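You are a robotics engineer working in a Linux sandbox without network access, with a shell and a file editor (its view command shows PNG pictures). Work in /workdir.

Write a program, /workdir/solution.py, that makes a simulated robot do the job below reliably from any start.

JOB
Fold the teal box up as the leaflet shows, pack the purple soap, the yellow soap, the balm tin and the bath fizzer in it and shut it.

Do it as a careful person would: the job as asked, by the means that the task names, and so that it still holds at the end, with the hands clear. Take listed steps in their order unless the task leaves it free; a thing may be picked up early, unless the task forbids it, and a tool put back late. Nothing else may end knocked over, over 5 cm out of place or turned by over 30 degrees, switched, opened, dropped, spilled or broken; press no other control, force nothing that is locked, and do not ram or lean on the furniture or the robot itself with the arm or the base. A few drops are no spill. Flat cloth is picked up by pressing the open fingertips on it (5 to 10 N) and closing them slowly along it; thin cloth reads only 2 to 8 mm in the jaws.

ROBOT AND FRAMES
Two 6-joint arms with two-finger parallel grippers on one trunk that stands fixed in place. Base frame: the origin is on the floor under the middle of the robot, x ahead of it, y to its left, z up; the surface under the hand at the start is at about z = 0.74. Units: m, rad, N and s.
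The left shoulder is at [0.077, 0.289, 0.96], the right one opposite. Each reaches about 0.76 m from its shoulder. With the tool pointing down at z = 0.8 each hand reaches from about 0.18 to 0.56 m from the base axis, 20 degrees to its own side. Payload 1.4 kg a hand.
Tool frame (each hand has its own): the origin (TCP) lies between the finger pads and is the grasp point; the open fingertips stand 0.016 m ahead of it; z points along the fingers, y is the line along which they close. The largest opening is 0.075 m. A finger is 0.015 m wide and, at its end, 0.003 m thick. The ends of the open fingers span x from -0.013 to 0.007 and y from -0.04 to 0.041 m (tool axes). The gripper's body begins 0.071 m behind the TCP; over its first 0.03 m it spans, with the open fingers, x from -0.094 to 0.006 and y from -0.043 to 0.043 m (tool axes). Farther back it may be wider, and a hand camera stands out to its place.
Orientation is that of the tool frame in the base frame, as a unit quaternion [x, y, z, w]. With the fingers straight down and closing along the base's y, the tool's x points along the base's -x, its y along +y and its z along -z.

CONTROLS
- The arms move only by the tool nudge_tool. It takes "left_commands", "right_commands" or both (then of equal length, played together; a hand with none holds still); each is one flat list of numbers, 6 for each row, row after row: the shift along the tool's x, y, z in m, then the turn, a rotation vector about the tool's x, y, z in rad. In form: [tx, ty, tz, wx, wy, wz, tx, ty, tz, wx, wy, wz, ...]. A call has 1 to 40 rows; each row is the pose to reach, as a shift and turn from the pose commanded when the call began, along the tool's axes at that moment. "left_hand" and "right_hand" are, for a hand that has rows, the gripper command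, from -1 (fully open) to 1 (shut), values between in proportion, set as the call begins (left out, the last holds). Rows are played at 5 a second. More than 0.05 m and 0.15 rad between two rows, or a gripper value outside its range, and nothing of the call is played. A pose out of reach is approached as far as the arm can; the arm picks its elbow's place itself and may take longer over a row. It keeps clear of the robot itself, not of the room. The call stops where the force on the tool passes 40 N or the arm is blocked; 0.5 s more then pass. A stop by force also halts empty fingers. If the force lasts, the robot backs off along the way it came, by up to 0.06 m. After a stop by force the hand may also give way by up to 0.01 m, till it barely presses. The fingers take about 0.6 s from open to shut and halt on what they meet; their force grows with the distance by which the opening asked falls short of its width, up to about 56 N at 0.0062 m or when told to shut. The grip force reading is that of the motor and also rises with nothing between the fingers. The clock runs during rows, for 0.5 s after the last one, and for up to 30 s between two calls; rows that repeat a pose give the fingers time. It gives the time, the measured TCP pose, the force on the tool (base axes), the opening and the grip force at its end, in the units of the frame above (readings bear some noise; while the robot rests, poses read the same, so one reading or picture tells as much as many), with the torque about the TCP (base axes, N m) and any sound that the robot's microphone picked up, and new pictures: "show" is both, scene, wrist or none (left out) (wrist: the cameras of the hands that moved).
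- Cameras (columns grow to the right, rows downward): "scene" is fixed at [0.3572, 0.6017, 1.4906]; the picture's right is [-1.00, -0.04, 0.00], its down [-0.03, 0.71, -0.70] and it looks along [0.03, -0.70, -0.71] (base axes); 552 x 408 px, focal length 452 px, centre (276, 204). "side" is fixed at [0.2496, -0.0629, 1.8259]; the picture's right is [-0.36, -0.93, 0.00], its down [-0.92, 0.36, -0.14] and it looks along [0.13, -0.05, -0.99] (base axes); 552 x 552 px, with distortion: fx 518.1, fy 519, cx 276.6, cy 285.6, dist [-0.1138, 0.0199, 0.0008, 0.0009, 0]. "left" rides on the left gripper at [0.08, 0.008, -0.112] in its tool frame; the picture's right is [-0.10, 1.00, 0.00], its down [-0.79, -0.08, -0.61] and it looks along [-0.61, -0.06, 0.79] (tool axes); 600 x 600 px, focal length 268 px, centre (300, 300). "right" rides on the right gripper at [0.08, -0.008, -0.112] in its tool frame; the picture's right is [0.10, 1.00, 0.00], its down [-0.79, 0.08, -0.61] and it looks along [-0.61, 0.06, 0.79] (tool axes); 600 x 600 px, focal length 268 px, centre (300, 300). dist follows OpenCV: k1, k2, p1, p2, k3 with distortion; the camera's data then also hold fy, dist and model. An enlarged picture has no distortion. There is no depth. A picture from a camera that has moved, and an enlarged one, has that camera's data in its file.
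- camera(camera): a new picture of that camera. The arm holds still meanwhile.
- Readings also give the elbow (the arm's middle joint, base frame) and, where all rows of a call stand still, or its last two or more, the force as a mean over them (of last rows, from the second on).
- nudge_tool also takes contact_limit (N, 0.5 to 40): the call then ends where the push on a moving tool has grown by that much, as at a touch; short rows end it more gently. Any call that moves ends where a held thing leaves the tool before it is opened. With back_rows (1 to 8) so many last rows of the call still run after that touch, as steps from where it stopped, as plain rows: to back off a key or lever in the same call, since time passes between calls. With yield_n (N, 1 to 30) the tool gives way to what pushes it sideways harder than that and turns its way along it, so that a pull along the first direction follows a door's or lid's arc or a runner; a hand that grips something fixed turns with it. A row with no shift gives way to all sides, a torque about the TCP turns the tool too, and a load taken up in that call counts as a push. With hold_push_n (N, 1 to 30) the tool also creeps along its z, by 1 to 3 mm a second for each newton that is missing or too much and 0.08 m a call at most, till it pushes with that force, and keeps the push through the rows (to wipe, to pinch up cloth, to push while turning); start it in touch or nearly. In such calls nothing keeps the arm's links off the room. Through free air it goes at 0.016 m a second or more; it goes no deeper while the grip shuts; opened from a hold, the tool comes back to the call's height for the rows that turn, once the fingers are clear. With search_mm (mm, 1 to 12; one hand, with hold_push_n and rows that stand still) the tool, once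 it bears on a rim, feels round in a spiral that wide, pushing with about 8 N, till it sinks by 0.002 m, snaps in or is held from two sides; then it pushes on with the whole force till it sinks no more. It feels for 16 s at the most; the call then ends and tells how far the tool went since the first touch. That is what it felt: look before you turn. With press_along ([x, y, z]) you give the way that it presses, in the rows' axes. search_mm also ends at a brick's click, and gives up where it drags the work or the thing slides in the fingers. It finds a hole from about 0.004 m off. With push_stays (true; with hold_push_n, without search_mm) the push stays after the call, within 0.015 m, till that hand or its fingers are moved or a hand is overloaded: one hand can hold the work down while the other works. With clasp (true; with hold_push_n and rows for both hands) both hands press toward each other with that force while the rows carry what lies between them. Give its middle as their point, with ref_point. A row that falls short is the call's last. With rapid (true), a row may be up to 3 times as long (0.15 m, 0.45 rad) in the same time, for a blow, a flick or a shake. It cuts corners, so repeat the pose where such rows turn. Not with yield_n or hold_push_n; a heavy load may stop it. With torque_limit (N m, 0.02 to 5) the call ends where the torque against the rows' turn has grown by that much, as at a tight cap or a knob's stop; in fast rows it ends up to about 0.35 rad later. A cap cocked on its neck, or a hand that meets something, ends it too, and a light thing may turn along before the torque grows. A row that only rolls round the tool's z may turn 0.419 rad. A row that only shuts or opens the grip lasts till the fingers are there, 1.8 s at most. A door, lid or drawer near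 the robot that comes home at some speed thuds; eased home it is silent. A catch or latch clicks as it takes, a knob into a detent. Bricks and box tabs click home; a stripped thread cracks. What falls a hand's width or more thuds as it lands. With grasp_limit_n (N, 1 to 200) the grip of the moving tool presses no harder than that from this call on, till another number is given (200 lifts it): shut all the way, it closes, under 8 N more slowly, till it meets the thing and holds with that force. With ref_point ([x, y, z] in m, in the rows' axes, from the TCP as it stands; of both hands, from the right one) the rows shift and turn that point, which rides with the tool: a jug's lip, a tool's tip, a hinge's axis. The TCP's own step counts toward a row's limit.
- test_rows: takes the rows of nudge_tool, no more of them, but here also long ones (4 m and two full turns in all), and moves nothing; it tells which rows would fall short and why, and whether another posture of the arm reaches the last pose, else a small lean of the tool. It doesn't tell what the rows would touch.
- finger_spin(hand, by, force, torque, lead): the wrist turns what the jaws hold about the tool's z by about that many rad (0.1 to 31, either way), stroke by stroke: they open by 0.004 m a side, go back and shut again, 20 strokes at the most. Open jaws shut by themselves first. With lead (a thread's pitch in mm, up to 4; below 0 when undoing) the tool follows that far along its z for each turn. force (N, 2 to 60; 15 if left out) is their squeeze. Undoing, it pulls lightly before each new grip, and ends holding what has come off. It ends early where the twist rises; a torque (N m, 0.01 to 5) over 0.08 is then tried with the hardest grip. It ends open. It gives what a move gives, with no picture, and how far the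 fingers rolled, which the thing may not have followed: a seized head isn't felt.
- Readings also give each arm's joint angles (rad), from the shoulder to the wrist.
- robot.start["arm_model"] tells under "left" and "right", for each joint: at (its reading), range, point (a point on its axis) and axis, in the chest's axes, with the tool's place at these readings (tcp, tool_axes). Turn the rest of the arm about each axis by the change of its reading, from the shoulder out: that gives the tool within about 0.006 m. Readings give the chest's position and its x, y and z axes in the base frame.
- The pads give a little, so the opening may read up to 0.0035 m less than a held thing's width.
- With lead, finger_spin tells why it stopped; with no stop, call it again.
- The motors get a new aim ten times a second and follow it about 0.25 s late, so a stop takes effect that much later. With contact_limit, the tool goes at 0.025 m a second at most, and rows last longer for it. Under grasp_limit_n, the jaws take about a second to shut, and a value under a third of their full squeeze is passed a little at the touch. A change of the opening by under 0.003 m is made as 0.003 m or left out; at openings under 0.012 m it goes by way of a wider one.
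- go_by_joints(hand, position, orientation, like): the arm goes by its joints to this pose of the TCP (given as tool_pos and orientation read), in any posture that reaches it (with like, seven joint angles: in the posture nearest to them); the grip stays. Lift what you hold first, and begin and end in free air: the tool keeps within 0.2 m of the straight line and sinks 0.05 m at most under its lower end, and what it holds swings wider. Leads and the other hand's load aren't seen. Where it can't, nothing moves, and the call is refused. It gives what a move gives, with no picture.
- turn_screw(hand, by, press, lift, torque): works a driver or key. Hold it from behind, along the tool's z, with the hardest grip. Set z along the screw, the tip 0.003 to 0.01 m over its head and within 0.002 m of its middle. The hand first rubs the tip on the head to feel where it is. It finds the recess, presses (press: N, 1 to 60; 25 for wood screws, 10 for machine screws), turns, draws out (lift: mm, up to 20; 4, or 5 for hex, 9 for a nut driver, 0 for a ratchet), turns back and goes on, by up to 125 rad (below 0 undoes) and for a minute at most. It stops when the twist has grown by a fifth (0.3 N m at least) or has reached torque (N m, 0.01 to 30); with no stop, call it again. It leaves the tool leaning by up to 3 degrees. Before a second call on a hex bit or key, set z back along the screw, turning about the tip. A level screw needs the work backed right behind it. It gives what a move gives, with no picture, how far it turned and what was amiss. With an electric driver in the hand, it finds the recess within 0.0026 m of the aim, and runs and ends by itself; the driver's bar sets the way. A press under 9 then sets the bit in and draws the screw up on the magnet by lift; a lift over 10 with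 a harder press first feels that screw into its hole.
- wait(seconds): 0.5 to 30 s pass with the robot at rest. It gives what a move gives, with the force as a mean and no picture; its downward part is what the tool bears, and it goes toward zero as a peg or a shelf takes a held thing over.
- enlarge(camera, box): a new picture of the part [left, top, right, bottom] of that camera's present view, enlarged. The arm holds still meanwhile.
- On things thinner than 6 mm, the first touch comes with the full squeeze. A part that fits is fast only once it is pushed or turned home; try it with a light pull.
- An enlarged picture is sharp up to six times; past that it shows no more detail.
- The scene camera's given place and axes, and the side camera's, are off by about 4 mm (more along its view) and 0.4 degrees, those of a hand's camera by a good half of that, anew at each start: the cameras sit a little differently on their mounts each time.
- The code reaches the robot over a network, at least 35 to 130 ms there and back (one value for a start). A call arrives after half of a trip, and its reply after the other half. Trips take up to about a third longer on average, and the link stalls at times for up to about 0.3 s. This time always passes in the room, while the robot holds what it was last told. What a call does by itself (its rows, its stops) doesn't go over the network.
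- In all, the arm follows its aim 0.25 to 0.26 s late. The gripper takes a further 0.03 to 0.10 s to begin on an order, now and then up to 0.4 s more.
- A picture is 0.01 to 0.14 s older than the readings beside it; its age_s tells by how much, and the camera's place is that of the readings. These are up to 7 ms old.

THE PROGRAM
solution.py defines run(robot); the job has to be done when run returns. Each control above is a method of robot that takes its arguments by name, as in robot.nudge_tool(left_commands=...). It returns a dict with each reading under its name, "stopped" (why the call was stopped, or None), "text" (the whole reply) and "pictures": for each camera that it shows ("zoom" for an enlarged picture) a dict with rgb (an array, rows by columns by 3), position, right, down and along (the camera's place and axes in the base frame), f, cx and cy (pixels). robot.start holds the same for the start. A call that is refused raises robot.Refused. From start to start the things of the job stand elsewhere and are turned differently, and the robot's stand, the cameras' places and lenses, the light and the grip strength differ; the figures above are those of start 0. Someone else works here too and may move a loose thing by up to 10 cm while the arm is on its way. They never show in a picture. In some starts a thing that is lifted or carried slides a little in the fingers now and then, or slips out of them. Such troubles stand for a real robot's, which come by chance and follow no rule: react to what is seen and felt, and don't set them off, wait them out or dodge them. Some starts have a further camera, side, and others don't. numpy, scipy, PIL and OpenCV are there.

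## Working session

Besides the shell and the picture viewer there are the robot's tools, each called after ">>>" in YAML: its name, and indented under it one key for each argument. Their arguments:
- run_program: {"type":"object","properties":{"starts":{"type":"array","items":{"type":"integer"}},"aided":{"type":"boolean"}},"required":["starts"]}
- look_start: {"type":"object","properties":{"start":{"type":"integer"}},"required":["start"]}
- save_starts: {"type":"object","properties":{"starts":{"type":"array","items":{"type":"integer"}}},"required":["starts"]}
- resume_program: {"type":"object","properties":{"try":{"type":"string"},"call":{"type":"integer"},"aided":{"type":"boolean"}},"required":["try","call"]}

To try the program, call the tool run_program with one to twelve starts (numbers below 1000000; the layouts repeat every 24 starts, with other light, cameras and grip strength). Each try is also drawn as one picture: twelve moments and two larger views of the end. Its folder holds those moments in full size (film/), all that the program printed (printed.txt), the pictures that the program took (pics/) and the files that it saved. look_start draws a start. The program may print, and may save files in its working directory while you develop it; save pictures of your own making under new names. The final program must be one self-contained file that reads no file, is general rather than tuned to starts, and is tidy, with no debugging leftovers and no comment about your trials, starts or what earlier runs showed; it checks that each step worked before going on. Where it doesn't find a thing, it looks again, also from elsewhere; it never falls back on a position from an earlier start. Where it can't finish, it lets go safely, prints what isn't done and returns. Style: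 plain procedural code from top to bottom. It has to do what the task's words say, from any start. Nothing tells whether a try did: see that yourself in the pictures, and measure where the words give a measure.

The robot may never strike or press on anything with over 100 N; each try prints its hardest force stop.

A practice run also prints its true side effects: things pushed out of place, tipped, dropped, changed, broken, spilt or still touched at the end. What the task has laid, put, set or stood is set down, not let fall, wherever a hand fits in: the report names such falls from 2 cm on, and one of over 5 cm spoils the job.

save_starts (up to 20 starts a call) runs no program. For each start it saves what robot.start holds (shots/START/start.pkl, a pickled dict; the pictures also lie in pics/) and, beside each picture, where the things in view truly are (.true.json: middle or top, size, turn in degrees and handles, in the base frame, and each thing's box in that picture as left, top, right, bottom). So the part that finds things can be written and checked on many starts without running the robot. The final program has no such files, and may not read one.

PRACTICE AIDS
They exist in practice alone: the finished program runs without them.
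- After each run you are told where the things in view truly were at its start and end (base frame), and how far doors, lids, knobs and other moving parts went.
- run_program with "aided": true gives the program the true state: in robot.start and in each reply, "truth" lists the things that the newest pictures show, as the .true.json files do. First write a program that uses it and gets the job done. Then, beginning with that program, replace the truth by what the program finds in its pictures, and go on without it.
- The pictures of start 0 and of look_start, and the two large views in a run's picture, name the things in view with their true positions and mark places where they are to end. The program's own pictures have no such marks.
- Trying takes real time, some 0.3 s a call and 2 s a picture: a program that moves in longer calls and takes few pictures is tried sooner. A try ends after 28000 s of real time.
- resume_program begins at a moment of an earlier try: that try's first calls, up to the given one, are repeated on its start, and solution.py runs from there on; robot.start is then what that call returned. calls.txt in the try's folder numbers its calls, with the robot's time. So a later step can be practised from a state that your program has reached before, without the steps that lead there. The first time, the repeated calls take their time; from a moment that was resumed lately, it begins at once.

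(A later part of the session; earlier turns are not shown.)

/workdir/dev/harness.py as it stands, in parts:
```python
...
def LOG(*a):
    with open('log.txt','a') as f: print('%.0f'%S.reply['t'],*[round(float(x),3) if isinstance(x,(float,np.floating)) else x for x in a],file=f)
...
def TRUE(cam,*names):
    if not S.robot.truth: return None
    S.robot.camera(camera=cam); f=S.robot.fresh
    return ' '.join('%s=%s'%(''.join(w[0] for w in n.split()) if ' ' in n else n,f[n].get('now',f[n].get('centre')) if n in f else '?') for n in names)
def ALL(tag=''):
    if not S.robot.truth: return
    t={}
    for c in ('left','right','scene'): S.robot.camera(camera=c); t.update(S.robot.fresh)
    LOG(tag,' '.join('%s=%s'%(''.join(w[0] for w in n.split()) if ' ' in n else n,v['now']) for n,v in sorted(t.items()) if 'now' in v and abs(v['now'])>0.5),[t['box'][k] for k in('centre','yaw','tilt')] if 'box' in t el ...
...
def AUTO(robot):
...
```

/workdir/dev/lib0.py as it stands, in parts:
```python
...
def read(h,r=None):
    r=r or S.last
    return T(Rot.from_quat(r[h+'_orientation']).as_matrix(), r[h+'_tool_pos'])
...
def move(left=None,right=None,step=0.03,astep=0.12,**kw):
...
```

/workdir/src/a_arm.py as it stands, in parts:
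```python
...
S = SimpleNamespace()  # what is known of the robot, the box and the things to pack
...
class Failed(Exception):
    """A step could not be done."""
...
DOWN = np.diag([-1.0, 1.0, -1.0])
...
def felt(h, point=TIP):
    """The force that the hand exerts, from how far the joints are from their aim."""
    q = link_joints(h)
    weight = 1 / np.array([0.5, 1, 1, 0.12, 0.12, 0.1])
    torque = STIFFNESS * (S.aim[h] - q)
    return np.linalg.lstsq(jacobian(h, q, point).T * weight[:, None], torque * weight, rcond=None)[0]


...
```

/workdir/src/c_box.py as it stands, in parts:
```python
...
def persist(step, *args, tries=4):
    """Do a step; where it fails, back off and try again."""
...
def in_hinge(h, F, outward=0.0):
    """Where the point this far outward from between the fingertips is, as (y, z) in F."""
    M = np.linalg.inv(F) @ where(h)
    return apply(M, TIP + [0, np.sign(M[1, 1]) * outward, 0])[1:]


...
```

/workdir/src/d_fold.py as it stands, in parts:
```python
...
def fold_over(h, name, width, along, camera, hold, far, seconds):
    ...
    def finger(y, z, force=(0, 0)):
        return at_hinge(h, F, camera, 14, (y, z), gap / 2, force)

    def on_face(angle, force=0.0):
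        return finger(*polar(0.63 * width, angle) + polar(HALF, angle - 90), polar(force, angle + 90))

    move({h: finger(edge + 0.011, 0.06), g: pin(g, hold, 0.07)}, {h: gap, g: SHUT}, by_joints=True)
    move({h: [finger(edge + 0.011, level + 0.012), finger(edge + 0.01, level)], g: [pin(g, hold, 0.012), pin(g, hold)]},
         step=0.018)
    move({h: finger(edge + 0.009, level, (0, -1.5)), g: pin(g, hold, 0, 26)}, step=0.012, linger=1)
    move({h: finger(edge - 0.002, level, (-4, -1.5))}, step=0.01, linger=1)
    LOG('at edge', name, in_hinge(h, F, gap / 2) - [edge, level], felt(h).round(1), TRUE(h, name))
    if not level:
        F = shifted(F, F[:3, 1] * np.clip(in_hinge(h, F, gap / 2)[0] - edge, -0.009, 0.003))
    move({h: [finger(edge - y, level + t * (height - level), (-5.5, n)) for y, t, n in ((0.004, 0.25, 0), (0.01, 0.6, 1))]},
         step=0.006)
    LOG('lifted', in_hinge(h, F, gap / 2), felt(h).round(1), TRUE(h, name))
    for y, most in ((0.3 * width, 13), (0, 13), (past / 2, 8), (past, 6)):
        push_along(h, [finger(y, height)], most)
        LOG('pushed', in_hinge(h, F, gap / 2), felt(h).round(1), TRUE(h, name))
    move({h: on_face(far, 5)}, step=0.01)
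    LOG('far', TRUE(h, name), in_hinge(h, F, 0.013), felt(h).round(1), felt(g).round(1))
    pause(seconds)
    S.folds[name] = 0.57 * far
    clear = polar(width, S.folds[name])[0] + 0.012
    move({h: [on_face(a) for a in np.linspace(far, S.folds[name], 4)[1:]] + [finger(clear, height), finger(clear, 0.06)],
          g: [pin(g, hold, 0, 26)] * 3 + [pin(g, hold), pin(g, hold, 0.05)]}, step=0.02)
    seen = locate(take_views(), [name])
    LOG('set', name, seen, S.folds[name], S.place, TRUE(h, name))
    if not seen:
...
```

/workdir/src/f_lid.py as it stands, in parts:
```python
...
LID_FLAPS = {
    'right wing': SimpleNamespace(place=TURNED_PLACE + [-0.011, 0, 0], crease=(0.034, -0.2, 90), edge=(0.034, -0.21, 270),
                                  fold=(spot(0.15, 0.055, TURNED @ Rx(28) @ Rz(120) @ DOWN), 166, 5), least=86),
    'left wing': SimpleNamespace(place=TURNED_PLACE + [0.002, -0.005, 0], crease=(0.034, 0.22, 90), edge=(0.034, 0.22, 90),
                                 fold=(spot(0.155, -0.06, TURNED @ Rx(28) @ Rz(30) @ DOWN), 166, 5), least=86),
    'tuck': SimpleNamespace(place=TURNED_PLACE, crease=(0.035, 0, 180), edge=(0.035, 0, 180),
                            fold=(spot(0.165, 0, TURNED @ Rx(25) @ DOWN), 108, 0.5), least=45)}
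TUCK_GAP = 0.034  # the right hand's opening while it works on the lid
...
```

```bash
cd /workdir; cat src/c_box.py; cat dev/m.sh dev/full.sh; ls dev; cat dev/harness.py 2>/dev/null
```

```text
# ---------------------------------------------------------------- looking round and backing off

OPEN, SHUT = 0.075, 0.0


def own_side(h, M):
    """A pose given for the left hand, mirrored if the hand is the right one."""
    flip = np.diag([1.0, SIGN[h], 1.0, 1.0])
    return flip @ M @ flip


def home(h):
    return own_side(h, pose(DOWN, [0.30, 0.14, 0.95]))


def aside(h):
    return own_side(h, pose(DOWN, [0.30, 0.25, 0.95]))


def go_home(hands=HANDS):
    move({h: home(h) for h in hands}, {h: OPEN for h in hands}, by_joints=True, grasp_limit_n=200)
    for h in S.adrift & set(hands):
        regain(h)


def rise(hands, height):
    """Lift the fingertips straight up to a height above the table."""
    move({h: shifted(aimed(h), [0, 0, max(0.0, TABLE + height - apply(aimed(h), TIP)[2])]) for h in hands})


def back_off():
    """Let go of whatever is held and take both hands up and home."""
    for _ in range(3):
        try:
            relax(*HANDS)
            move({}, {h: min(OPEN, jaws(h) + 0.014) for h in HANDS}, linger=2, grasp_limit_n=200)
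            rise(HANDS, 0.1)
            return go_home()
        except Failed:
            pass


def persist(step, *args, tries=4):
    """Do a step; where it fails, back off and try again."""
    for left in range(tries - 1, -1, -1):
        try:
            return step(*args)
        except Failed as failure:
            LOG('!!FAILED', step.__name__, [a for a in args if isinstance(a, str)], failure)
            if not left:
                raise
            back_off()


def views_from(R, place):
    """Pictures from both hands, the left one at this pose and the right one opposite."""
    move({h: own_side(h, pose(R, place)) for h in HANDS}, {h: OPEN for h in HANDS}, by_joints=True, linger=1)
    return take_views()


def find_blank():
    """Look at the flat box in postures like those of the work, calibrate on it and note the things in view."""
    S.balance = {}
    views = [view for R, place in (
        (DOWN, (0.30, 0.14, 0.95)), (DOWN, (0.27, 0.13, 0.86)), (DOWN, (0.42, 0.13, 0.86)),
        (Rz(-90) @ DOWN, (0.38, 0.16, 0.86)), (Rx(-40) @ Rz(-90) @ DOWN, (0.40, 0.15, 0.86)),
        (Rx(-45) @ DOWN, (0.36, 0.15, 0.84)), (Ry(-30) @ DOWN, (0.38, 0.13, 0.93)),
        (Rz(25) @ DOWN, (0.31, 0.14, 0.88))) for view in views_from(R, place)]
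    if not calibrate(views):
        raise Failed('the flat box was not found')
    S.things = spot_things(views)


def find_box(*hinges):
    """Measure the box and these hinges from above, and from elsewhere if it isn't seen there."""
    for R, place in ((DOWN, (0.30, 0.14, 0.95)), (Rz(-50) @ DOWN, (0.33, 0.22, 0.95)),
                     (Ry(-25) @ DOWN, (0.34, 0.18, 0.97))):
        if locate(views_from(R, place), hinges):
            LOG('found', S.place, {k: round(S.folds[k]) for k in hinges})
            return
    raise Failed('the box was not found')


def look(h, *hinges):
    """Measure the box from where a hand hovers, and make sure that it still lies where the hand expects it."""
    place = S.place
    if not locate(take_views([h]), hinges):
        raise Failed('the box was lost from sight')
    if np.linalg.norm((S.place - place) * [1, 1, 0.15]) > 0.025:
        raise Failed('the box has been moved')


# ---------------------------------------------------------------- hands on the box

def spot(x, y, R):
    """A place on the flat card for the shut fingertips, with the hand's orientation, in the box frame."""
    return pose(R, [x, y, HALF + 0.0015] - R @ TIP)


def pin(h, place, height=0.0, force=0.0):
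    """The aim for a hand above such a place, or pressing on it."""
    return pressing(h, shifted(box_frame() @ place, [0, 0, height]), [0, 0, -force])


def hinge(name, along=0.0):
    """A crease's frame: x along it, y toward the flat flap's edge, z out of the inner face of its parent."""
    p = PANELS[name]
    axes = np.c_[p.axis, np.cross([0, 0, 1], p.axis), [0, 0, 1]]
    return panel_poses(S.place, S.folds)[p.parent] @ pose(axes, p.point + along * p.axis)


def at_hinge(h, F, camera, lean, place, outward=0.0, force=(0, 0)):
    """The aim for a hand that closes across the crease F, leans outward and has its camera toward `camera` degrees.

    The point this far outward from between the fingertips is put at `place`, (y, z) in F, and presses with `force`."""
    flip = 1 if F[:2, 0] @ cos_sin(camera) < 0 else -1
    R = Rx(-lean) @ Rz(90 - 90 * flip) @ DOWN
    point = TIP + [0, flip * outward, 0]
    return pressing(h, F @ pose(R, [0, *place] - R @ point), F[:3, :3] @ [0, *force], point)


def in_hinge(h, F, outward=0.0):
    """Where the point this far outward from between the fingertips is, as (y, z) in F."""
    M = np.linalg.inv(F) @ where(h)
    return apply(M, TIP + [0, np.sign(M[1, 1]) * outward, 0])[1:]


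def on_wall(h, name, along, camera, lean):
    """The fingers round a flap that stands up."""
    return at_hinge(h, hinge(name, along), camera, lean, polar(0.019, S.folds[name]))


def grip_wall(h, M, force):
    """Come down to this pose round a flap and grip it."""
    move({h: shifted(M, [0, 0, 0.06])}, {h: 0.034}, by_joints=True)
    move({h: M}, step=0.02)
    move({}, {h: SHUT}, linger=4, grasp_limit_n=force)
    LOG('gripped', jaws(h))
    if not 0.001 < jaws(h) < 0.014:
        raise Failed('the card is not between the fingers')


def let_go(h):
    move({}, {h: 0.034}, linger=1, grasp_limit_n=200)
    rise([h], 0.085)


# ---------------------------------------------------------------- placing the box

FLAT_PLACE = np.array([0.385, 0.065, 0.0])  # the front toward the robot
TURNED_PLACE = np.array([0.375, -0.055, np.pi / 2])  # the front to the right, the lid to the left
TURNED = Rz(-90)  # from the base's axes to those of the turned box
CAMERA, BODY = np.array([0.1, 0.0, -0.112]), np.array([-0.094, 0.0, -0.09])  # the hand's outermost points


def slide_blank(goal):
    """Press on the flat blank with both hands and slide it."""
    start = S.place
    spots = {h: [0.04, 0, HALF + 0.001] + turn([0, 0, -start[2] / 2]) @ [0, 0.085 * SIGN[h], 0] for h in HANDS}

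    def on_blank(h, place, height, force=0, drag=0):
        R = own_side(h, pose(Rx(-15) @ Rz(-30) @ DOWN, 0))[:3, :3]
        tip = apply(box_frame(place), spots[h] + [0, 0, height])
        return pressing(h, pose(R, tip - R @ TIP), drag * np.clip(felt(h), -4, 4) * [1, 1, 0] - [0, 0, force])

    move({h: on_blank(h, start, 0.06) for h in HANDS}, {h: SHUT for h in HANDS}, by_joints=True)
    move({h: [on_blank(h, start, 0.01), on_blank(h, start, 0), on_blank(h, start, 0, 5)] for h in HANDS}, step=0.012)
    for t in (0.15, 0.35, 0.55, 0.78, 1, 1):
        move({h: on_blank(h, start + (goal - start) * [t * t, t, t], 0, 5, 1) for h in HANDS}, step=0.012)
    move({h: [on_blank(h, goal, 0.002), on_blank(h, goal, 0.06)] for h in HANDS})
    S.place = goal


def drag_box(goal, walls):
    """Take the box by the handiest of these walls and drag it."""
    shifts = [box_frame(S.place + t * (goal - S.place)) @ np.linalg.inv(box_frame()) for t in np.linspace(0, 1, 7)]

    def ease(h, M):
        return min(reach_margin(h, M), reach_margin(h, shifted(M, [0, 0, 0.06])), 60 + 500 * SIGN[h] * M[1, 3],
                   1000 * (apply(M, [CAMERA, BODY])[:, 0].min() - 0.17))

    grips = [(h, on_wall(h, name, 0, np.degrees(S.place[2]) + camera, lean)) for h in HANDS for name in walls
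             for camera in ((90, 270) if name == 'front' else (0, 180)) for lean in (0, -8)]
    h, grip = max(grips, key=lambda g: min(ease(g[0], T @ g[1]) for T in shifts))
    LOG('drag', h, grip[:3, 3], min(ease(h, T @ grip) for T in shifts))
    move({OTHER[h]: aside(OTHER[h])}, by_joints=True)
    grip_wall(h, grip, 15)
    move({h: [T @ grip for T in shifts]}, step=0.02, linger=1)
    push_along(h, [shifts[-1] @ grip], 2)
    S.place = goal
    let_go(h)


def place_box(goal, slack, *hinges, about=0.0):
    """Measure the box and these hinges; bring it to the goal if it is off by more than the slack at x = `about`."""
    for _ in range(4):
        find_box(*hinges)
        off = apply(box_frame() - box_frame(goal), [about, 0, 0]) + [0, 0, 0.15 * (S.place - goal)[2]]
        if np.linalg.norm(off) < slack:
            return
        walls = [name for name in ('left side', 'right side') if S.folds[name] > 45]
        if walls:
            drag_box(goal, ['front'] if S.folds['inner'] > 80 else walls)
        else:
            slide_blank(goal)
    raise Failed('the box could not be brought into reach')
#!/bin/bash
# m.sh  (main on stdin)
cat > /workdir/dev/main.py; cat /workdir/src/*.py /workdir/dev/harness.py /workdir/dev/main.py > /workdir/solution.py; python3 -m py_compile /workdir/solution.py && python3 -m pyflakes /workdir/solution.py 2>/dev/null | grep undefined
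#!/bin/bash
/workdir/dev/m.sh <<'EOT'
def main(robot):
    START(robot)
    _run_stages()
def _run_stages():
    clear_table(); fold_tray(); pack_things(); shut_lid(); ALL('end'); LOG('DONE')
EOT
true
b.sh
cal.pkl
d_fold_iron.bak
dry.py
e1.py
e10.py
e2.py
e3.py
e4.py
e5.py
e6.py
e7.py
e8.py
e9.py
final.py
flakes.py
full.sh
geo.py
harness.py
l.sh
lib0.py
lk.py
m.sh
main.py
s.sh
sheet.py
t1.py
t10.py
t2.py
t3.py
t4.py
t5.py
t6.py
t7.py
t8.py
t9.py
vis0.py


import pickle, os, traceback
np.set_printoptions(precision=4, suppress=True, linewidth=200)
def LOG(*a):
    with open('log.txt','a') as f: print('%.0f'%S.reply['t'],*[round(float(x),3) if isinstance(x,(float,np.floating)) else x for x in a],file=f)
class Spy:
    def __init__(s,r,n=0): s.r=r; s.n=n; s.start=r.start; s.Refused=r.Refused; s.truth={}; s.take(r.start)
    def take(s,r):
        if 'truth' in r: s.fresh={('tuck' if 'flap' in t['name'] else t['name'].replace('teal box ','').replace('teal ','').replace('lid wing','wing')):t for t in r['truth']}; s.truth.update(s.fresh)
    def __getattr__(s,k):
        def f(**kw):
            r=getattr(s.r,k)(**kw); s.n+=1; s.take(r)
            if k in('nudge_tool','wait'):
                if r['stopped'] or 'out of reach' in r['text']:
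                    LOG('!!STOP',s.n,r['stopped'],[l[-110:] for l in r['text'].split('\n') if 'reach' in l]); S.stops=getattr(S,'stops',0)+1
                    if S.stops>getattr(S,'max_stops',8): raise RuntimeError('stops')
                for l in r['text'].split('\n'):
                    if any(w in l.lower() for w in('sound','click','thud','crack','heard','leant')): LOG('!!',l[:150])
            return r
        return f
def TRUE(cam,*names):
    if not S.robot.truth: return None
    S.robot.camera(camera=cam); f=S.robot.fresh
    return ' '.join('%s=%s'%(''.join(w[0] for w in n.split()) if ' ' in n else n,f[n].get('now',f[n].get('centre')) if n in f else '?') for n in names)
def ALL(tag=''):
    if not S.robot.truth: return
    t={}
    for c in ('left','right','scene'): S.robot.camera(camera=c); t.update(S.robot.fresh)
    LOG(tag,' '.join('%s=%s'%(''.join(w[0] for w in n.split()) if ' ' in n else n,v['now']) for n,v in sorted(t.items()) if 'now' in v and abs(v['now'])>0.5),[t['box'][k] for k in('centre','yaw','tilt')] if 'box' in t else '')
def SNAP(tag,cams=('scene',),half=90,at=(0,0,0.04)):
    for c in cams:
        if c in HANDS: im=S.robot.camera(camera=c)['pictures'][c]['rgb']
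        else:
            p=S.robot.start['pictures'].get(c) or S.fixed.get(c)
            if p is None: continue
            d=apply(box_frame(),at)-p['position']; z=d@p['along']; u,v=p['cx']+p['f']*(d@p['right'])/z,p['cy']+p['f']*(d@p['down'])/z
            im=S.robot.enlarge(camera=c,box=[int(max(0,u-half)),int(max(0,v-half*.74)),int(min(552,u+half)),int(min(408 if c=='scene' else 552,v+half*.74))])['pictures']['zoom']['rgb']
        S.snaps=getattr(S,'snaps',0)+1
        cv2.imwrite('snap%02d_%s_%s.png'%(S.snaps,tag,c[:2]),im[...,::-1])
def CHECK(name):
    pickle.dump(({k:v for k,v in vars(S).items() if k not in('robot','reply','snaps')},S.robot.n,S.robot.truth),open('ck_'+name+'.pkl','wb')); LOG('== checkpoint',name,'call',S.robot.n)
def START(robot,ck=None):
    begin(Spy(robot)); S.fixed={c:{k:v for k,v in p.items() if k!='rgb'} for c,p in robot.start['pictures'].items()}
    if ck:
        d,n,t=pickle.load(open('/workdir/runs/'+ck+'.pkl','rb')); vars(S).update(d); S.robot.n=n; S.robot.truth={**t,**S.robot.truth}
_run = run
def run(robot):
    try: main(robot)
    except Exception: LOG(traceback.format_exc()[-900:])
def ZOOM(h,tag,point,half=30):
    p=S.robot.camera(camera=h)['pictures'][h]; d=apply(reading(h),point)-p['position']; z=d@p['along']; u,v=p['cx']+p['f']*(d@p['right'])/z,p['cy']+p['f']*(d@p['down'])/z
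    im=S.robot.enlarge(camera=h,box=[int(u-half),int(v-half),int(u+half),int(v+half)])['pictures']['zoom']['rgb']
    S.snaps=getattr(S,'snaps',0)+1; cv2.imwrite('snap%02d_%s.png'%(S.snaps,tag),im[...,::-1])
_play = play_rows
def play_rows(rows, gap, options):
    for h, r in rows.items():
        q = np.array(r); over = np.maximum(JOINT_LOW - q, q - JOINT_HIGH).max(0)
        if over.max() > -0.02: LOG('!!LIMIT', h, 'joint', int(over.argmax()) + 1, round(float(np.degrees(over.max())), 1), 'call', S.robot.n + 1, traceback.extract_stack()[-3].name)
    _play(rows, gap, options)
_locate = locate
def locate(views, hinges=()):
    import copy
    before = copy.deepcopy({k: v for k, v in vars(S).items() if k not in ('robot', 'reply')})
    raw = copy.deepcopy(views)
    ok = _locate(views, hinges)
    a = agreement(views) if ok else 0
    if not ok or a < 0.975 or sum(v.matches for v in views) < 80:
        LOG('!!LOOK', ok, a, [v.matches for v in views], 'call', S.robot.n)
        if not ok: pickle.dump((before, raw, hinges), open('look%d.pkl' % S.robot.n, 'wb'))
    return ok

FRONT = ('front wall', 'wall top', 'inner wall')
LID = ('back wall', 'lid', 'tuck', 'left wing', 'right wing')
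def TELL(tag):
    LOG(tag, jaws('right'), TRUE('right', *FRONT, 'left side', 'right side', 'left front ear', 'right front ear'), in_hinge('right', hinge('front'), -jaws('right') / 2 - 0.002), felt('right').round(1))
def TELL_LID(tag):
    LOG(tag, TRUE('left', 'back wall', 'lid', 'tuck'), in_hinge('right', hinge('front'), 0.017), felt('right').round(1))
def AUTO(robot):
    import glob
    r=robot.start; best=[]
    for f in glob.glob('/workdir/runs/*/log.txt'):
        if int(f.split('/')[-2][:3])<91: continue
        for l in open(f):
            w=l.split()
            if '== checkpoint' in l and abs(float(w[0])-r['t'])<2:
                ck=f.split('/')[-2]+'/ck_'+w[3]; d=pickle.load(open('/workdir/runs/'+ck+'.pkl','rb'))[0]
                best.append((np.linalg.norm(d['at']-np.r_[r['left_tool_pos'],r['right_tool_pos']]) if 'at' in d else 1e-3+sum(np.linalg.norm(d['command'][h][:3,3]-r[h+'_tool_pos']) for h in HANDS),ck))
    START(robot,min(best)[1]); LOG('## from',sorted(best)[:3])
_CHECK=CHECK
def CHECK(name):
    S.at=np.r_[S.reply['left_tool_pos'],S.reply['right_tool_pos']]; _CHECK(name)
```

```bash
cd /workdir; for s in 25 33 35; do echo "=== $s"; grep "checkpoint packed" runs/113_start$s/log.txt; awk '/checkpoint packed/{f=1} f' runs/113_start$s/log.txt | grep -v "LOOK True" | cut -c1-220 | head -48; done
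```

```text
=== 25
576 == checkpoint packed call 391
576 == checkpoint packed call 391
578 found [ 0.3782 -0.0637  1.5941] {'right wing': 0}
591 squeezed right wing 0.063 15.4 [ 0.0301 -0.0044]
593 rolled 0.042 0.1 rw=9.2
598 creased rw=9.2
602 found [ 0.3785 -0.0639  1.5958] {'right wing': 10}
618 at edge right wing [-0.0052 -0.0014] [-3.9 -0.4 -1.5] rw=9.0
620 lifted [0.0302 0.0074] [-6.7 -0.3  2. ] rw=23.4
621 pushed [0.0203 0.0197] [-8.3 -0.8  1.5] rw=50.0
622 pushed [-0.0093  0.0237] [-7.4 -1.3 -0.4] rw=113.3
623 pushed [-0.0243  0.0158] [-5.5 -0.9  0.5] rw=148.7
624 pushed [-0.052   0.0167] [-1.1 -0.4  0.9] rw=78.4
626 far rw=76.0 [-0.0433  0.0004] [ 1.  -0.2 -3.5] [  0.5  -0.5 -24.5]
635 set right wing True 72.096 [ 0.3779 -0.0625  1.5942] rw=65.8
640 !!FAILED fold_flap ['right wing'] the right wing does not stay in
648 found [ 0.3782 -0.0636  1.5947] {'right wing': 65}
664 at edge right wing [-0.016  -0.0103] [-2.8  0.1  1.5] rw=75.7
666 lifted [-0.004   0.0054] [-4.9  0.2  4.4] rw=86.3
667 pushed [-0.0065  0.0218] [-2.5 -0.2  2.2] rw=99.9
668 pushed [-0.0074  0.0234] [-1.7 -0.7 -0.3] rw=99.5
669 pushed [-0.0067  0.0197] [-1.6 -0.9 -0.9] rw=99.9
670 pushed [-0.0088  0.0189] [-2.4 -0.9 -0.9] rw=104.9
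671 far rw=98.5 [-0.0052  0.0065] [-3.1 -0.2 -3.8] [  0.7  -0.4 -24.7]
680 set right wing True 82.319 [ 0.3787 -0.0623  1.5974] rw=76.0
686 !!FAILED fold_flap ['right wing'] the right wing does not stay in
694 found [ 0.3788 -0.0633  1.5969] {'right wing': 76}
710 at edge right wing [-0.0111 -0.0105] [-3.3 -0.1  1.2] rw=85.4
711 lifted [-0.0058  0.0087] [-5.2 -0.3  3.6] rw=98.3
712 pushed [-0.0086  0.0238] [-2.9 -0.5  1.3] rw=103.0
714 pushed [-0.0091  0.0228] [-1.9 -0.8 -1.2] rw=103.0
714 pushed [-0.0078  0.0191] [-1.7 -0.8 -1.6] rw=103.1
715 pushed [-0.009   0.0181] [-2.5 -0.7 -1.8] rw=106.1
717 far rw=95.7 [-0.0047  0.0054] [-3.3  0.  -3.2] [  0.5  -0.8 -24.3]
726 set right wing True 81.57 [ 0.3785 -0.0618  1.5992] rw=76.0
731 !!FAILED fold_flap ['right wing'] the right wing does not stay in
740 found [ 0.3791 -0.0631  1.5996] {'right wing': 76}
756 at edge right wing [-0.0111 -0.0096] [-3.4 -0.   1. ] rw=87.6
757 lifted [-0.0062  0.0105] [-5.1 -0.3  3. ] rw=102.4
759 pushed [-0.008   0.0227] [-2.8 -0.5  1.2] rw=102.6
760 pushed [-0.0084  0.0216] [-1.8 -0.7 -0.8] rw=102.8
760 pushed [-0.0075  0.019 ] [-1.5 -1.  -1.5] rw=102.9
762 pushed [-0.0081  0.0178] [-2.4 -1.  -0.8] rw=104.5
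763 far rw=98.3 [-0.0048  0.006 ] [-3.5  0.2 -3.2] [  0.6  -0.3 -24.8]
772 set right wing True 81.171 [ 0.3786 -0.0617  1.6002] rw=76.0
777 !!FAILED fold_flap ['right wing'] the right wing does not stay in
786 found [ 0.3791 -0.0627  1.6006] {'right wing': 76}
802 at edge right wing [-0.0111 -0.0097] [-3.3 -0.2  1.3] rw=87.0
803 lifted [-0.0054  0.0096] [-5.5 -0.3  3.3] rw=99.0
=== 33
586 == checkpoint packed call 388
586 == checkpoint packed call 388
588 found [ 0.3769 -0.0637  1.5847] {'right wing': 0}
602 squeezed right wing 0.066 14.9 [ 0.029  -0.0059]
604 rolled 0.037 0.1 rw=7.4
609 creased rw=7.4
613 found [ 0.3768 -0.0633  1.5847] {'right wing': 8}
617 !!LIMIT left joint 4 -0.7 call 410 fold_over
629 at edge right wing [-0.0046 -0.0014] [-4.2 -0.2 -1.1] rw=7.2
631 lifted [0.0305 0.0072] [-6.8 -0.   2. ] rw=21.4
632 pushed [0.0222 0.0192] [-8.7 -0.4  1.6] rw=45.0
633 pushed [-0.0128  0.0264] [-7.8 -1.  -0.9] rw=120.3
634 pushed [-0.061   0.0199] [-1.4 -0.2 -0.1] rw=63.1
636 pushed [-0.0274  0.0151] [-0.1  0.2  0.8] rw=62.9
638 far rw=62.9 [-0.0324  0.0011] [-0.5 -0.5 -2.9] [  0.7  -0.6 -22.3]
647 set right wing True 61.546 [ 0.3779 -0.0613  1.588 ] rw=60.5
652 !!FAILED fold_flap ['right wing'] the right wing does not stay in
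660 found [ 0.3766 -0.0637  1.5859] {'right wing': 60}
677 at edge right wing [-0.0176 -0.0077] [-2.6 -0.1  0.4] rw=74.0
678 lifted [-0.0025  0.0067] [-4.7 -0.   3.3] rw=78.0
679 pushed [-0.0013  0.0148] [-3.3  0.   4.1] rw=83.2
680 pushed [-0.0037  0.0214] [-2.9 -0.4  2. ] rw=90.9
682 pushed [-0.0057  0.0212] [-3.2 -1.   0.5] rw=96.0
682 pushed [-0.0105  0.0203] [-4.1 -1.4 -0.4] rw=108.1
684 far rw=81.8 [-0.0031  0.0039] [-3.8 -0.1 -2.5] [  0.6  -0.6 -22.3]
693 set right wing True 63.658 [ 0.3767 -0.0605  1.6048] rw=63.0
698 !!FAILED fold_flap ['right wing'] the right wing does not stay in
707 found [ 0.3754 -0.063   1.6034] {'right wing': 63}
723 at edge right wing [-0.016  -0.0093] [-2.9  0.   1.1] rw=74.4
725 lifted [-0.0021  0.0057] [-5.   0.   4.2] rw=77.3
726 pushed [-0.0027  0.0194] [-3.2 -0.2  3.4] rw=90.7
727 pushed [-0.0039  0.0227] [-2.6 -0.9  0.8] rw=93.0
728 pushed [-0.0047  0.0218] [-3.  -1.4 -0.6] rw=94.6
729 pushed [-0.0098  0.0201] [-3.8 -1.6 -0.9] rw=107.2
730 far rw=81.8 [-0.0028  0.0039] [-4.   0.1 -2.2] [  0.9  -0.2 -22.6]
740 set right wing True 63.924 [ 0.3759 -0.0595  1.6263] rw=63.0
745 !!FAILED fold_flap ['right wing'] the right wing does not stay in
754 found [ 0.3747 -0.062   1.6255] {'right wing': 62}
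770 at edge right wing [-0.016  -0.0078] [-3.   0.1  0.9] rw=74.8
772 lifted [-0.0025  0.0071] [-4.9  0.   3.8] rw=79.7
773 pushed [-0.0023  0.0182] [-3.1 -0.1  3.6] rw=89.0
774 pushed [-0.0036  0.0216] [-3.  -0.5  1.8] rw=91.1
775 pushed [-0.0058  0.0209] [-3.3 -1.2  0.3] rw=96.1
776 pushed [-0.0105  0.0198] [-4.2 -1.7 -0.5] rw=109.2
777 far rw=81.7 [-0.003   0.0037] [-4.  -0.2 -2.6] [  0.8  -0.7 -22.2]
787 set right wing True 64.815 [ 0.3747 -0.0588  1.6445] rw=63.0
792 !!FAILED fold_flap ['right wing'] the right wing does not stay in
801 found [ 0.3738 -0.0615  1.6422] {'right wing': 62}
817 at edge right wing [-0.0163 -0.0079] [-2.8 -0.3  0.3] rw=74.3
=== 35
584 == checkpoint packed call 394
584 == checkpoint packed call 394
586 found [ 0.3735 -0.062   1.5854] {'right wing': 0}
599 squeezed right wing 0.063 14.0 [ 0.0287 -0.0056]
602 rolled 0.035 0.1 rw=6.9
607 creased rw=6.9
611 found [ 0.3736 -0.0618  1.5849] {'right wing': 7}
627 at edge right wing [-0.0051 -0.0012] [-3.9 -0.1 -1.5] rw=6.9
629 lifted [0.0307 0.0071] [-6.9  0.3  2. ] rw=19.8
630 pushed [0.0201 0.0223] [-8.5 -0.2  1.1] rw=50.8
631 pushed [-0.0049  0.0278] [-8.2 -0.9 -2.3] rw=108.9
632 pushed [-0.0453  0.0192] [-3.2 -0.8 -1.8] rw=85.1
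634 pushed [-0.0428  0.0103] [ 0.3 -0.1  0.3] rw=72.9
635 far rw=72.9 [-0.0389  0.0012] [ 0.8 -0.4 -3.6] [  1.    0.1 -25.3]
644 set right wing True 64.689 [ 0.375  -0.0609  1.5874] rw=64.2
650 !!FAILED fold_flap ['right wing'] the right wing does not stay in
658 found [ 0.3736 -0.0616  1.5846] {'right wing': 64}
674 at edge right wing [-0.0172 -0.0101] [-2.7  0.3  1.6] rw=74.3
676 lifted [-0.0039  0.0052] [-4.7  0.3  4.3] rw=80.5
677 pushed [-0.0046  0.0224] [-2.4 -0.2  1.7] rw=95.0
678 pushed [-0.0053  0.0227] [-1.6 -0.5 -0.3] rw=95.3
679 pushed [-0.0054  0.0194] [-1.8 -0.4 -0.4] rw=94.8
680 pushed [-0.0077  0.0188] [-2.9 -0.1 -0. ] rw=100.6
681 far rw=84.6 [-0.004  0.004] [-3.6  0.3 -2.1] [  0.9   0.  -25.2]
690 set right wing True 79.771 [ 0.3736 -0.0592  1.5888] rw=72.9
696 !!FAILED fold_flap ['right wing'] the right wing does not stay in
704 found [ 0.374  -0.0615  1.5899] {'right wing': 73}
720 at edge right wing [-0.0121 -0.0091] [-3.4  0.2  1.3] rw=80.7
722 lifted [-0.0054  0.0091] [-4.8 -0.1  3.1] rw=94.5
723 pushed [-0.0056  0.022 ] [-2.4 -0.5  1.1] rw=96.9
724 pushed [-0.0061  0.0203] [-1.4 -0.7  0. ] rw=97.0
725 pushed [-0.0053  0.0189] [-1.7 -0.6 -0.1] rw=96.2
726 pushed [-0.0071  0.0182] [-2.9 -0.4  0.5] rw=99.2
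727 far rw=83.8 [-0.0038  0.0027] [-3.5  0.2 -2. ] [  0.9   0.  -25.2]
736 set right wing True 79.77 [ 0.3738 -0.0593  1.5924] rw=72.9
742 !!FAILED fold_flap ['right wing'] the right wing does not stay in
750 found [ 0.3739 -0.0613  1.5936] {'right wing': 73}
766 at edge right wing [-0.0122 -0.0096] [-3.2  0.2  1.4] rw=79.5
768 lifted [-0.0049  0.0093] [-5.2  0.1  3.2] rw=93.2
769 pushed [-0.0073  0.0231] [-2.9 -0.2  1.2] rw=99.6
770 pushed [-0.0076  0.0218] [-2.1 -0.4 -0.6] rw=99.8
771 pushed [-0.007   0.0193] [-2.2 -0.5 -0.8] rw=99.9
772 pushed [-0.0095  0.0187] [-2.9 -0.7 -1. ] rw=106.6
773 far rw=87.7 [-0.0045  0.0046] [-3.5  0.  -2.8] [  0.9   0.1 -25.2]
783 set right wing True 79.869 [ 0.3738 -0.0588  1.5973] rw=72.9
788 !!FAILED fold_flap ['right wing'] the right wing does not stay in
796 found [ 0.3739 -0.0607  1.598 ] {'right wing': 73}
812 at edge right wing [-0.0121 -0.0098] [-3.  0.  1.] rw=79.1
814 lifted [-0.0048  0.009 ] [-5.1 -0.   3.1] rw=93.4
```

```bash
cd /workdir; for s in 27 29 30; do echo "=== $s"; awk '/checkpoint packed/{f=1} /checkpoint flaps/{f=0} f' runs/113_start$s/log.txt | grep -v "LOOK True" | cut -c1-150 | sed 's/\[ *[-0-9.]* *[-0-9.]* *-2[0-9.]*\]//' ; done; cat dev/l.sh
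```

```text
=== 27
620 == checkpoint packed call 402
623 found [ 0.3729 -0.0589  1.5914] {'right wing': 0}
637 squeezed right wing 0.065 15.4 [ 0.0297 -0.0072]
639 rolled 0.06 11.0 rw=41.6
644 creased rw=17.7
648 found [ 0.3726 -0.059   1.5991] {'right wing': 18}
664 at edge right wing [-0.0038 -0.0016] [-4.1 -0.3 -1.4] rw=13.3
666 lifted [0.0261 0.0107] [-6.3 -0.4  0.5] rw=35.2
667 pushed [0.0175 0.0194] [-7.6 -0.7  0.2] rw=55.9
668 pushed [-0.0034  0.0215] [-7.4 -1.  -1.4] rw=98.8
670 pushed [-0.0191  0.0142] [-6.3 -0.6 -0.5] rw=142.8
671 pushed [-0.0287  0.0165] [-4.4 -0.4 -0.2] rw=150.7
672 far rw=172.0 [-0.0321  0.0044] [-0.3 -0.1 -4.7] 
682 set right wing True 107.296 [ 0.3733 -0.0576  1.5997] rw=101.5
692 found [ 0.3725 -0.0591  1.5994] {'left wing': -2}
705 squeezed left wing 0.063 14.8 [ 0.036  -0.0034]
707 rolled 0.058 11.6 lw=40.8
712 creased lw=17.4
716 found [ 0.3724 -0.0587  1.5979] {'left wing': 17}
730 at edge left wing [-0.0009 -0.0007] [ 4.   0.  -1.2] lw=13.0
732 lifted [0.0265 0.0122] [ 7.7  0.4 -3.7] lw=35.1
733 pushed [0.0243 0.0132]  lw=38.4
734 pushed [0.0169 0.0131] [11.6  0.8 -1.8] lw=37.7
736 pushed [0.0145 0.0137] [11.5  0.3 -3. ] lw=39.1
737 pushed [0.015  0.0128] [10.7  0.6 -3.4] lw=37.8
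738 far lw=17.0 [0.0218 0.0005] [ 8.2  1.6 -8.4] 
748 set left wing True 18.573 [ 0.3723 -0.0563  1.5332] lw=19.0
752 !!FAILED fold_flap ['left wing'] the left wing does not stay in
760 found [ 0.3718 -0.0563  1.5319] {'left wing': 19}
774 at edge left wing [-0.0013 -0.0007] [ 3.8 -0.2 -1.2] lw=14.4
776 lifted [0.0259 0.0115]  lw=35.7
777 pushed [0.0227 0.0142] [ 9.1  0.5 -1.3] lw=41.8
778 pushed [0.0166 0.0145]  lw=44.7
779 pushed [0.0148 0.0149] [12.1  0.4 -5.1] lw=45.6
781 pushed [0.0174 0.0114] [10.7  0.7 -4.5] lw=39.6
782 far lw=21.1 [0.0246 0.0007] [ 8.8  1.7 -9.6] 
792 set left wing True 22.406 [ 0.3745 -0.0552  1.4702] lw=22.5
795 !!FAILED fold_flap ['left wing'] the left wing does not stay in
804 found [ 0.3739 -0.055   1.4681] {'left wing': 22}
804 drag right [ 0.3661 -0.1314  0.7763] 35.017
812 gripped 0.009
819 found [ 0.3757 -0.0669  1.5669] {'left wing': 23}
833 at edge left wing [-0.0009 -0.0007] [ 3.9 -0.1 -0.9] lw=17.1
835 lifted [0.0233 0.0128]  lw=41.1
836 pushed [0.0198 0.0156] [ 8.5  0.6 -3. ] lw=48.3
837 pushed [0.0007 0.0184] [ 8.8  0.1 -3. ] lw=87.2
838 pushed [-0.0067  0.0178]  lw=109.6
839 pushed [-0.0091  0.0169] [ 6.5 -0.1 -1.8] lw=117.3
841 far lw=162.0 [-0.016   0.0065] [ 2.3  0.2 -5.3] 
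850 set left wing True 100.859 [ 0.3768 -0.0673  1.5685] lw=95.1
858 found [ 0.3762 -0.0671  1.565 ] {'tuck': -3}
869 squeezed tuck 0.065 11.4 [ 0.0375 -0.0049]
870 rolled 0.06 10.5 tuck=45.0
875 creased tuck=18.7
877 found [ 0.3757 -0.0736  1.5661] {'tuck': 15}
877 drag right [ 0.3753 -0.1504  0.7763] 34.982
885 gripped 0.009
893 found [ 0.3759 -0.0621  1.5627] {'tuck': 15}
904 at edge tuck [-0.002  -0.0013] [-0.2 -3.8 -1.4] tuck=13.7
906 lifted [0.0258 0.0141] [ 0.3 -6.4 -1.1] tuck=41.7
907 pushed [0.0097 0.021 ] [ 0.7 -6.6 -1.7] tuck=76.5
908 pushed [-0.0018  0.0213]  tuck=99.5
909 pushed [-0.0067  0.0204] [ 1.  -5.9 -2. ] tuck=111.9
910 pushed [-0.0076  0.02  ] [ 1.2 -5.4 -1.7] tuck=114.3
912 far tuck=112.8 [-0.0077  0.0203] [-0.  -4.1 -0. ] [ -0.5  -1.6 -23. ]
916 set tuck True 68.977 [ 0.3765 -0.0604  1.5592] tuck=62.9
=== 29
596 == checkpoint packed call 393
598 found [ 0.3758 -0.062   1.5838] {'right wing': 0}
610 squeezed right wing 0.065 13.6 [ 0.0318 -0.0071]
612 rolled 0.06 12.0 rw=42.2
617 creased rw=15.1
621 found [ 0.3743 -0.0626  1.6041] {'right wing': 17}
638 at edge right wing [-0.0051 -0.0024] [-3.9  0.1 -1.3] rw=14.4
640 lifted [0.0265 0.01  ] [-6.  -0.   0.8] rw=36.2
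641 pushed [0.0176 0.0187] [-7.2  0.1  0.6] rw=56.0
642 pushed [-0.0015  0.0229] [-7.1 -0.1 -1.4] rw=97.7
643 pushed [-0.0192  0.0156] [-6.   0.5 -0.9] rw=138.2
644 pushed [-0.0241  0.015 ] [-4.9  0.8 -0.3] rw=146.9
646 far rw=172.0 [-0.028   0.0029] [-0.8  0.1 -4. ] 
655 set right wing True 108.309 [ 0.3757 -0.0599  1.6112] rw=101.4
665 found [ 0.3742 -0.0625  1.6047] {'left wing': 0}
678 squeezed left wing 0.065 11.9 [ 0.0351 -0.0041]
679 rolled 0.06 10.6 lw=42.4
684 creased lw=17.4
688 found [ 0.3738 -0.0613  1.6041] {'left wing': 17}
703 at edge left wing [-0.001  -0.0012] [ 3.9 -0.1 -0.1] lw=12.1
704 lifted [0.0266 0.0106] [ 7.   0.2 -0.8] lw=33.3
706 pushed [0.0221 0.0155] [ 9.5  0.9 -3.1] lw=43.5
707 pushed [0.0001 0.0173] [ 9.1 -0.1 -2. ] lw=80.3
708 pushed [-0.0067  0.0173] [ 8.  -1.  -1.4] lw=99.7
709 pushed [-0.0092  0.0168]  lw=106.6
710 far lw=77.1 [-0.0003 -0.002 ] [ 3.3  0.1 -1.2] 
720 set left wing True 62.394 [ 0.373  -0.0606  1.5791] lw=55.9
723 !!FAILED fold_flap ['left wing'] the left wing does not stay in
732 found [ 0.3741 -0.0606  1.5765] {'left wing': 63}
746 at edge left wing [-0.0106  0.001 ] [ 2.1 -0.3 -0.5] lw=74.6
747 lifted [-0.0024  0.0178] [ 3.4 -0.1  3.2] lw=92.5
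748 pushed [0.0019 0.0207] [ 2.4 -0.4  3. ] lw=82.9
749 pushed [0.0009 0.0207] [ 4.1  0.3 -1.8] lw=84.0
750 pushed [-0.0099  0.0192] [ 4.6  0.3 -3. ] lw=113.8
751 pushed [-0.0151  0.0166] [ 4.5  0.4 -2. ] lw=129.2
753 far lw=166.9 [-0.0213  0.0048]  [ -1.3  -0.8 -23.2]
762 set left wing True 103.965 [ 0.374  -0.0603  1.5793] lw=98.0
770 found [ 0.3753 -0.0614  1.5752] {'tuck': -6}
778 squeezed tuck 0.064 13.7 [ 0.038  -0.0054]
780 rolled 0.059 9.2 tuck=44.6
784 creased tuck=18.6
786 found [ 0.3747 -0.0733  1.5746] {'tuck': 13}
786 drag right [ 0.375  -0.1501  0.7763] 34.982
795 gripped 0.009
802 found [ 0.3758 -0.0643  1.5716] {'tuck': 11}
814 at edge tuck [-0.0014 -0.0025] [-0.2 -3.9 -0.4] tuck=15.4
815 lifted [0.0254 0.0132] [ 0.2 -6.2 -0.3] tuck=44.6
816 pushed [0.0076 0.022 ] [ 0.7 -6.2 -1.4] tuck=79.9
817 pushed [-0.0031  0.0219]  tuck=105.3
818 pushed [-0.0091  0.02  ] [ 1.3 -5.3 -1.6] tuck=119.9
819 pushed [-0.0098  0.0197] [ 1.5 -4.7 -1.9] tuck=122.3
821 far tuck=122.4 [-0.0106  0.0196] [-0.  -3.5  0.4] 
826 set tuck True 73.876 [ 0.3749 -0.0616  1.5664] tuck=68.6
=== 30
568 == checkpoint packed call 388
571 found [ 0.38   -0.0648  1.5936] {'right wing': 0}
582 squeezed right wing 0.064 14.3 [ 0.032  -0.0078]
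584 rolled 0.059 9.2 rw=41.3
589 creased rw=14.8
593 found [ 0.3786 -0.0652  1.6153] {'right wing': 15}
609 at edge right wing [-0.0045 -0.0032] [-3.8 -0.  -1.1] rw=12.3
610 lifted [0.0271 0.0093] [-5.8 -0.2  0.8] rw=33.4
612 pushed [0.0196 0.0174] [-7.1 -0.1  1.1] rw=51.5
612 pushed [0.001  0.0207] [-7.1 -0.2  0.3] rw=85.5
613 pushed [-0.0148  0.0173] [-6.2  0.1  0.1] rw=126.2
614 pushed [-0.0221  0.0169] [-5.1  0.4  0.4] rw=140.1
616 far rw=172.0 [-0.028   0.0026] [-0.7  0.2 -3.7] 
625 set right wing True 107.021 [ 0.3785 -0.0626  1.6157] rw=101.3
635 found [ 0.3783 -0.0655  1.6163] {'left wing': -1}
647 squeezed left wing 0.065 12.4 [ 0.0358 -0.0037]
649 rolled 0.058 9.4 lw=42.5
653 creased lw=16.2
657 found [ 0.3796 -0.0651  1.5991] {'left wing': 16}
671 at edge left wing [-0.0019 -0.0001] [ 4.1 -0.  -1.8] lw=13.3
672 lifted [0.0268 0.0114] [ 7.1  0.2 -1.3] lw=32.8
673 pushed [0.0223 0.0157]  lw=42.3
675 pushed [-0.0031  0.0188] [ 9.2 -0.6 -1.1] lw=98.2
676 pushed [-0.0095  0.0174] [ 7.4 -1.1 -0.2] lw=117.8
676 pushed [-0.0099  0.0172] [ 7.1 -0.9 -1. ] lw=119.6
678 far lw=163.9 [-0.0155  0.0057] [ 2.8  0.3 -5.5] 
687 set left wing True 102.247 [ 0.3798 -0.0643  1.5978] lw=96.1
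694 found [ 0.3801 -0.0654  1.5952] {'tuck': -2}
704 squeezed tuck 0.064 9.7 [ 0.0364 -0.0064]
706 rolled 0.058 9.8 tuck=43.5
710 creased tuck=16.6
712 found [ 0.3799 -0.0752  1.5975] {'tuck': 14}
712 drag right [ 0.3819 -0.1517  0.7763] 34.974
720 gripped 0.009
727 found [ 0.3761 -0.0644  1.5768] {'tuck': 13}
738 at edge tuck [-0.0025 -0.0023] [-0.2 -3.6 -0.7] tuck=13.0
740 lifted [0.0261 0.0132] [ 0.2 -6.3 -0.6] tuck=41.1
741 pushed [0.0076 0.0208] [ 0.6 -6.2 -0.4] tuck=77.5
742 pushed [-0.0023  0.0212] [ 0.9 -6.2 -0.8] tuck=102.0
742 pushed [-0.0054  0.021 ] [ 1.2 -6.2 -1.1] tuck=108.3
743 pushed [-0.0078  0.0204] [ 1.3 -5.8 -1.3] tuck=114.9
744 far tuck=114.6 [-0.0091  0.0202] [ 0.2 -4.   0.6] 
749 set tuck True 68.515 [ 0.376  -0.0612  1.5742] tuck=62.7
#!/bin/bash
n=$(ls -d /workdir/runs/* | tail -1 | xargs basename | cut -d_ -f1)
for d in /workdir/runs/${n}_*; do echo "## $d"; cat $d/log.txt; done
```

```bash
cd /workdir; python3 - <<'EOF'
p='src/d_fold.py'; s=open(p).read()
old=s[s.index("    for y, most in ((0.3 * width, 13)"):s.index("    LOG('far', TRUE(h, name)")]
new='''    for _ in range(5):
        force = min(12, -felt(h) @ F[:3, 1])
        move({h: finger(reached() - 0.014, height, (-force, 1.5))}, step=0.012)
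        LOG('broken', in_hinge(h, F, gap / 2), felt(h).round(1), TRUE(h, name))
        if reached() < 0.3 * width:
            break
    for force in (3, 4.5, 6, 7.5, 9):  # the crease gives way all at once, so the push begins softly again
        move({h: finger(past, height, (-force, 0))}, step=0.03)
        LOG('pushed', force, in_hinge(h, F, gap / 2), felt(h).round(1), TRUE(h, name))
        if reached() < past + 0.002:
            break
    if not -0.9 * width < reached() < past + 0.006:
        S.folds[name] = 70 if reached() < 0 else 20
        raise Failed(f'the finger did not get the {name} over')
    move({h: [on_face(min(far, 145), max(force, 5)), on_face(far, 5)]}, step=0.01)
'''
s=s.replace(old,new)
s=s.replace('''    def on_face(angle, force=0.0):''','''    def reached():
        return in_hinge(h, F, gap / 2)[0]

    def on_face(angle, force=0.0):''')
s=s.replace("np.clip(in_hinge(h, F, gap / 2)[0] - edge, -0.009, 0.003)","np.clip(reached() - edge, -0.009, 0.003)")
open(p,'w').write(s)
p='src/f_lid.py'; s=open(p).read()
s=s.replace("@ DOWN), 108, 0.5)","@ DOWN), 114, 0.5)")
open(p,'w').write(s)
EOF
sed -n '/^def locate/,/^def [a-z_]*(.*):$/p' src/b_see.py | head -80; dev/m.sh <<'EOF'
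def main(robot):
    AUTO(robot)
    for name in LID_FLAPS:
        persist(fold_flap, name, tries=4)
    ALL('flaps')
EOF
```

```text
def locate(views, hinges=()):
    """Update the box's place and these hinges from the views; False if the model doesn't match them."""
    place, folds = S.place, dict(S.folds)
    for view in views:
        mask_things(view)
    for reach, swing in ((0, 0), (0.06, 0.3), (0.16, 0.8)):
        S.place, S.folds = place, dict(folds)
        if reach:
            search_place(views, reach, swing)
        fit(views, reaches=(20, 14, 9))
        search_folds(views, hinges)
        fit(views, hinges, reaches=(14, 9, 6, 4, 3))
        if agreement(views) > 0.95 and sum(v.matches for v in views) > 60:
            return True
    S.place, S.folds = place, folds
    return False


def mount_error(views):
```

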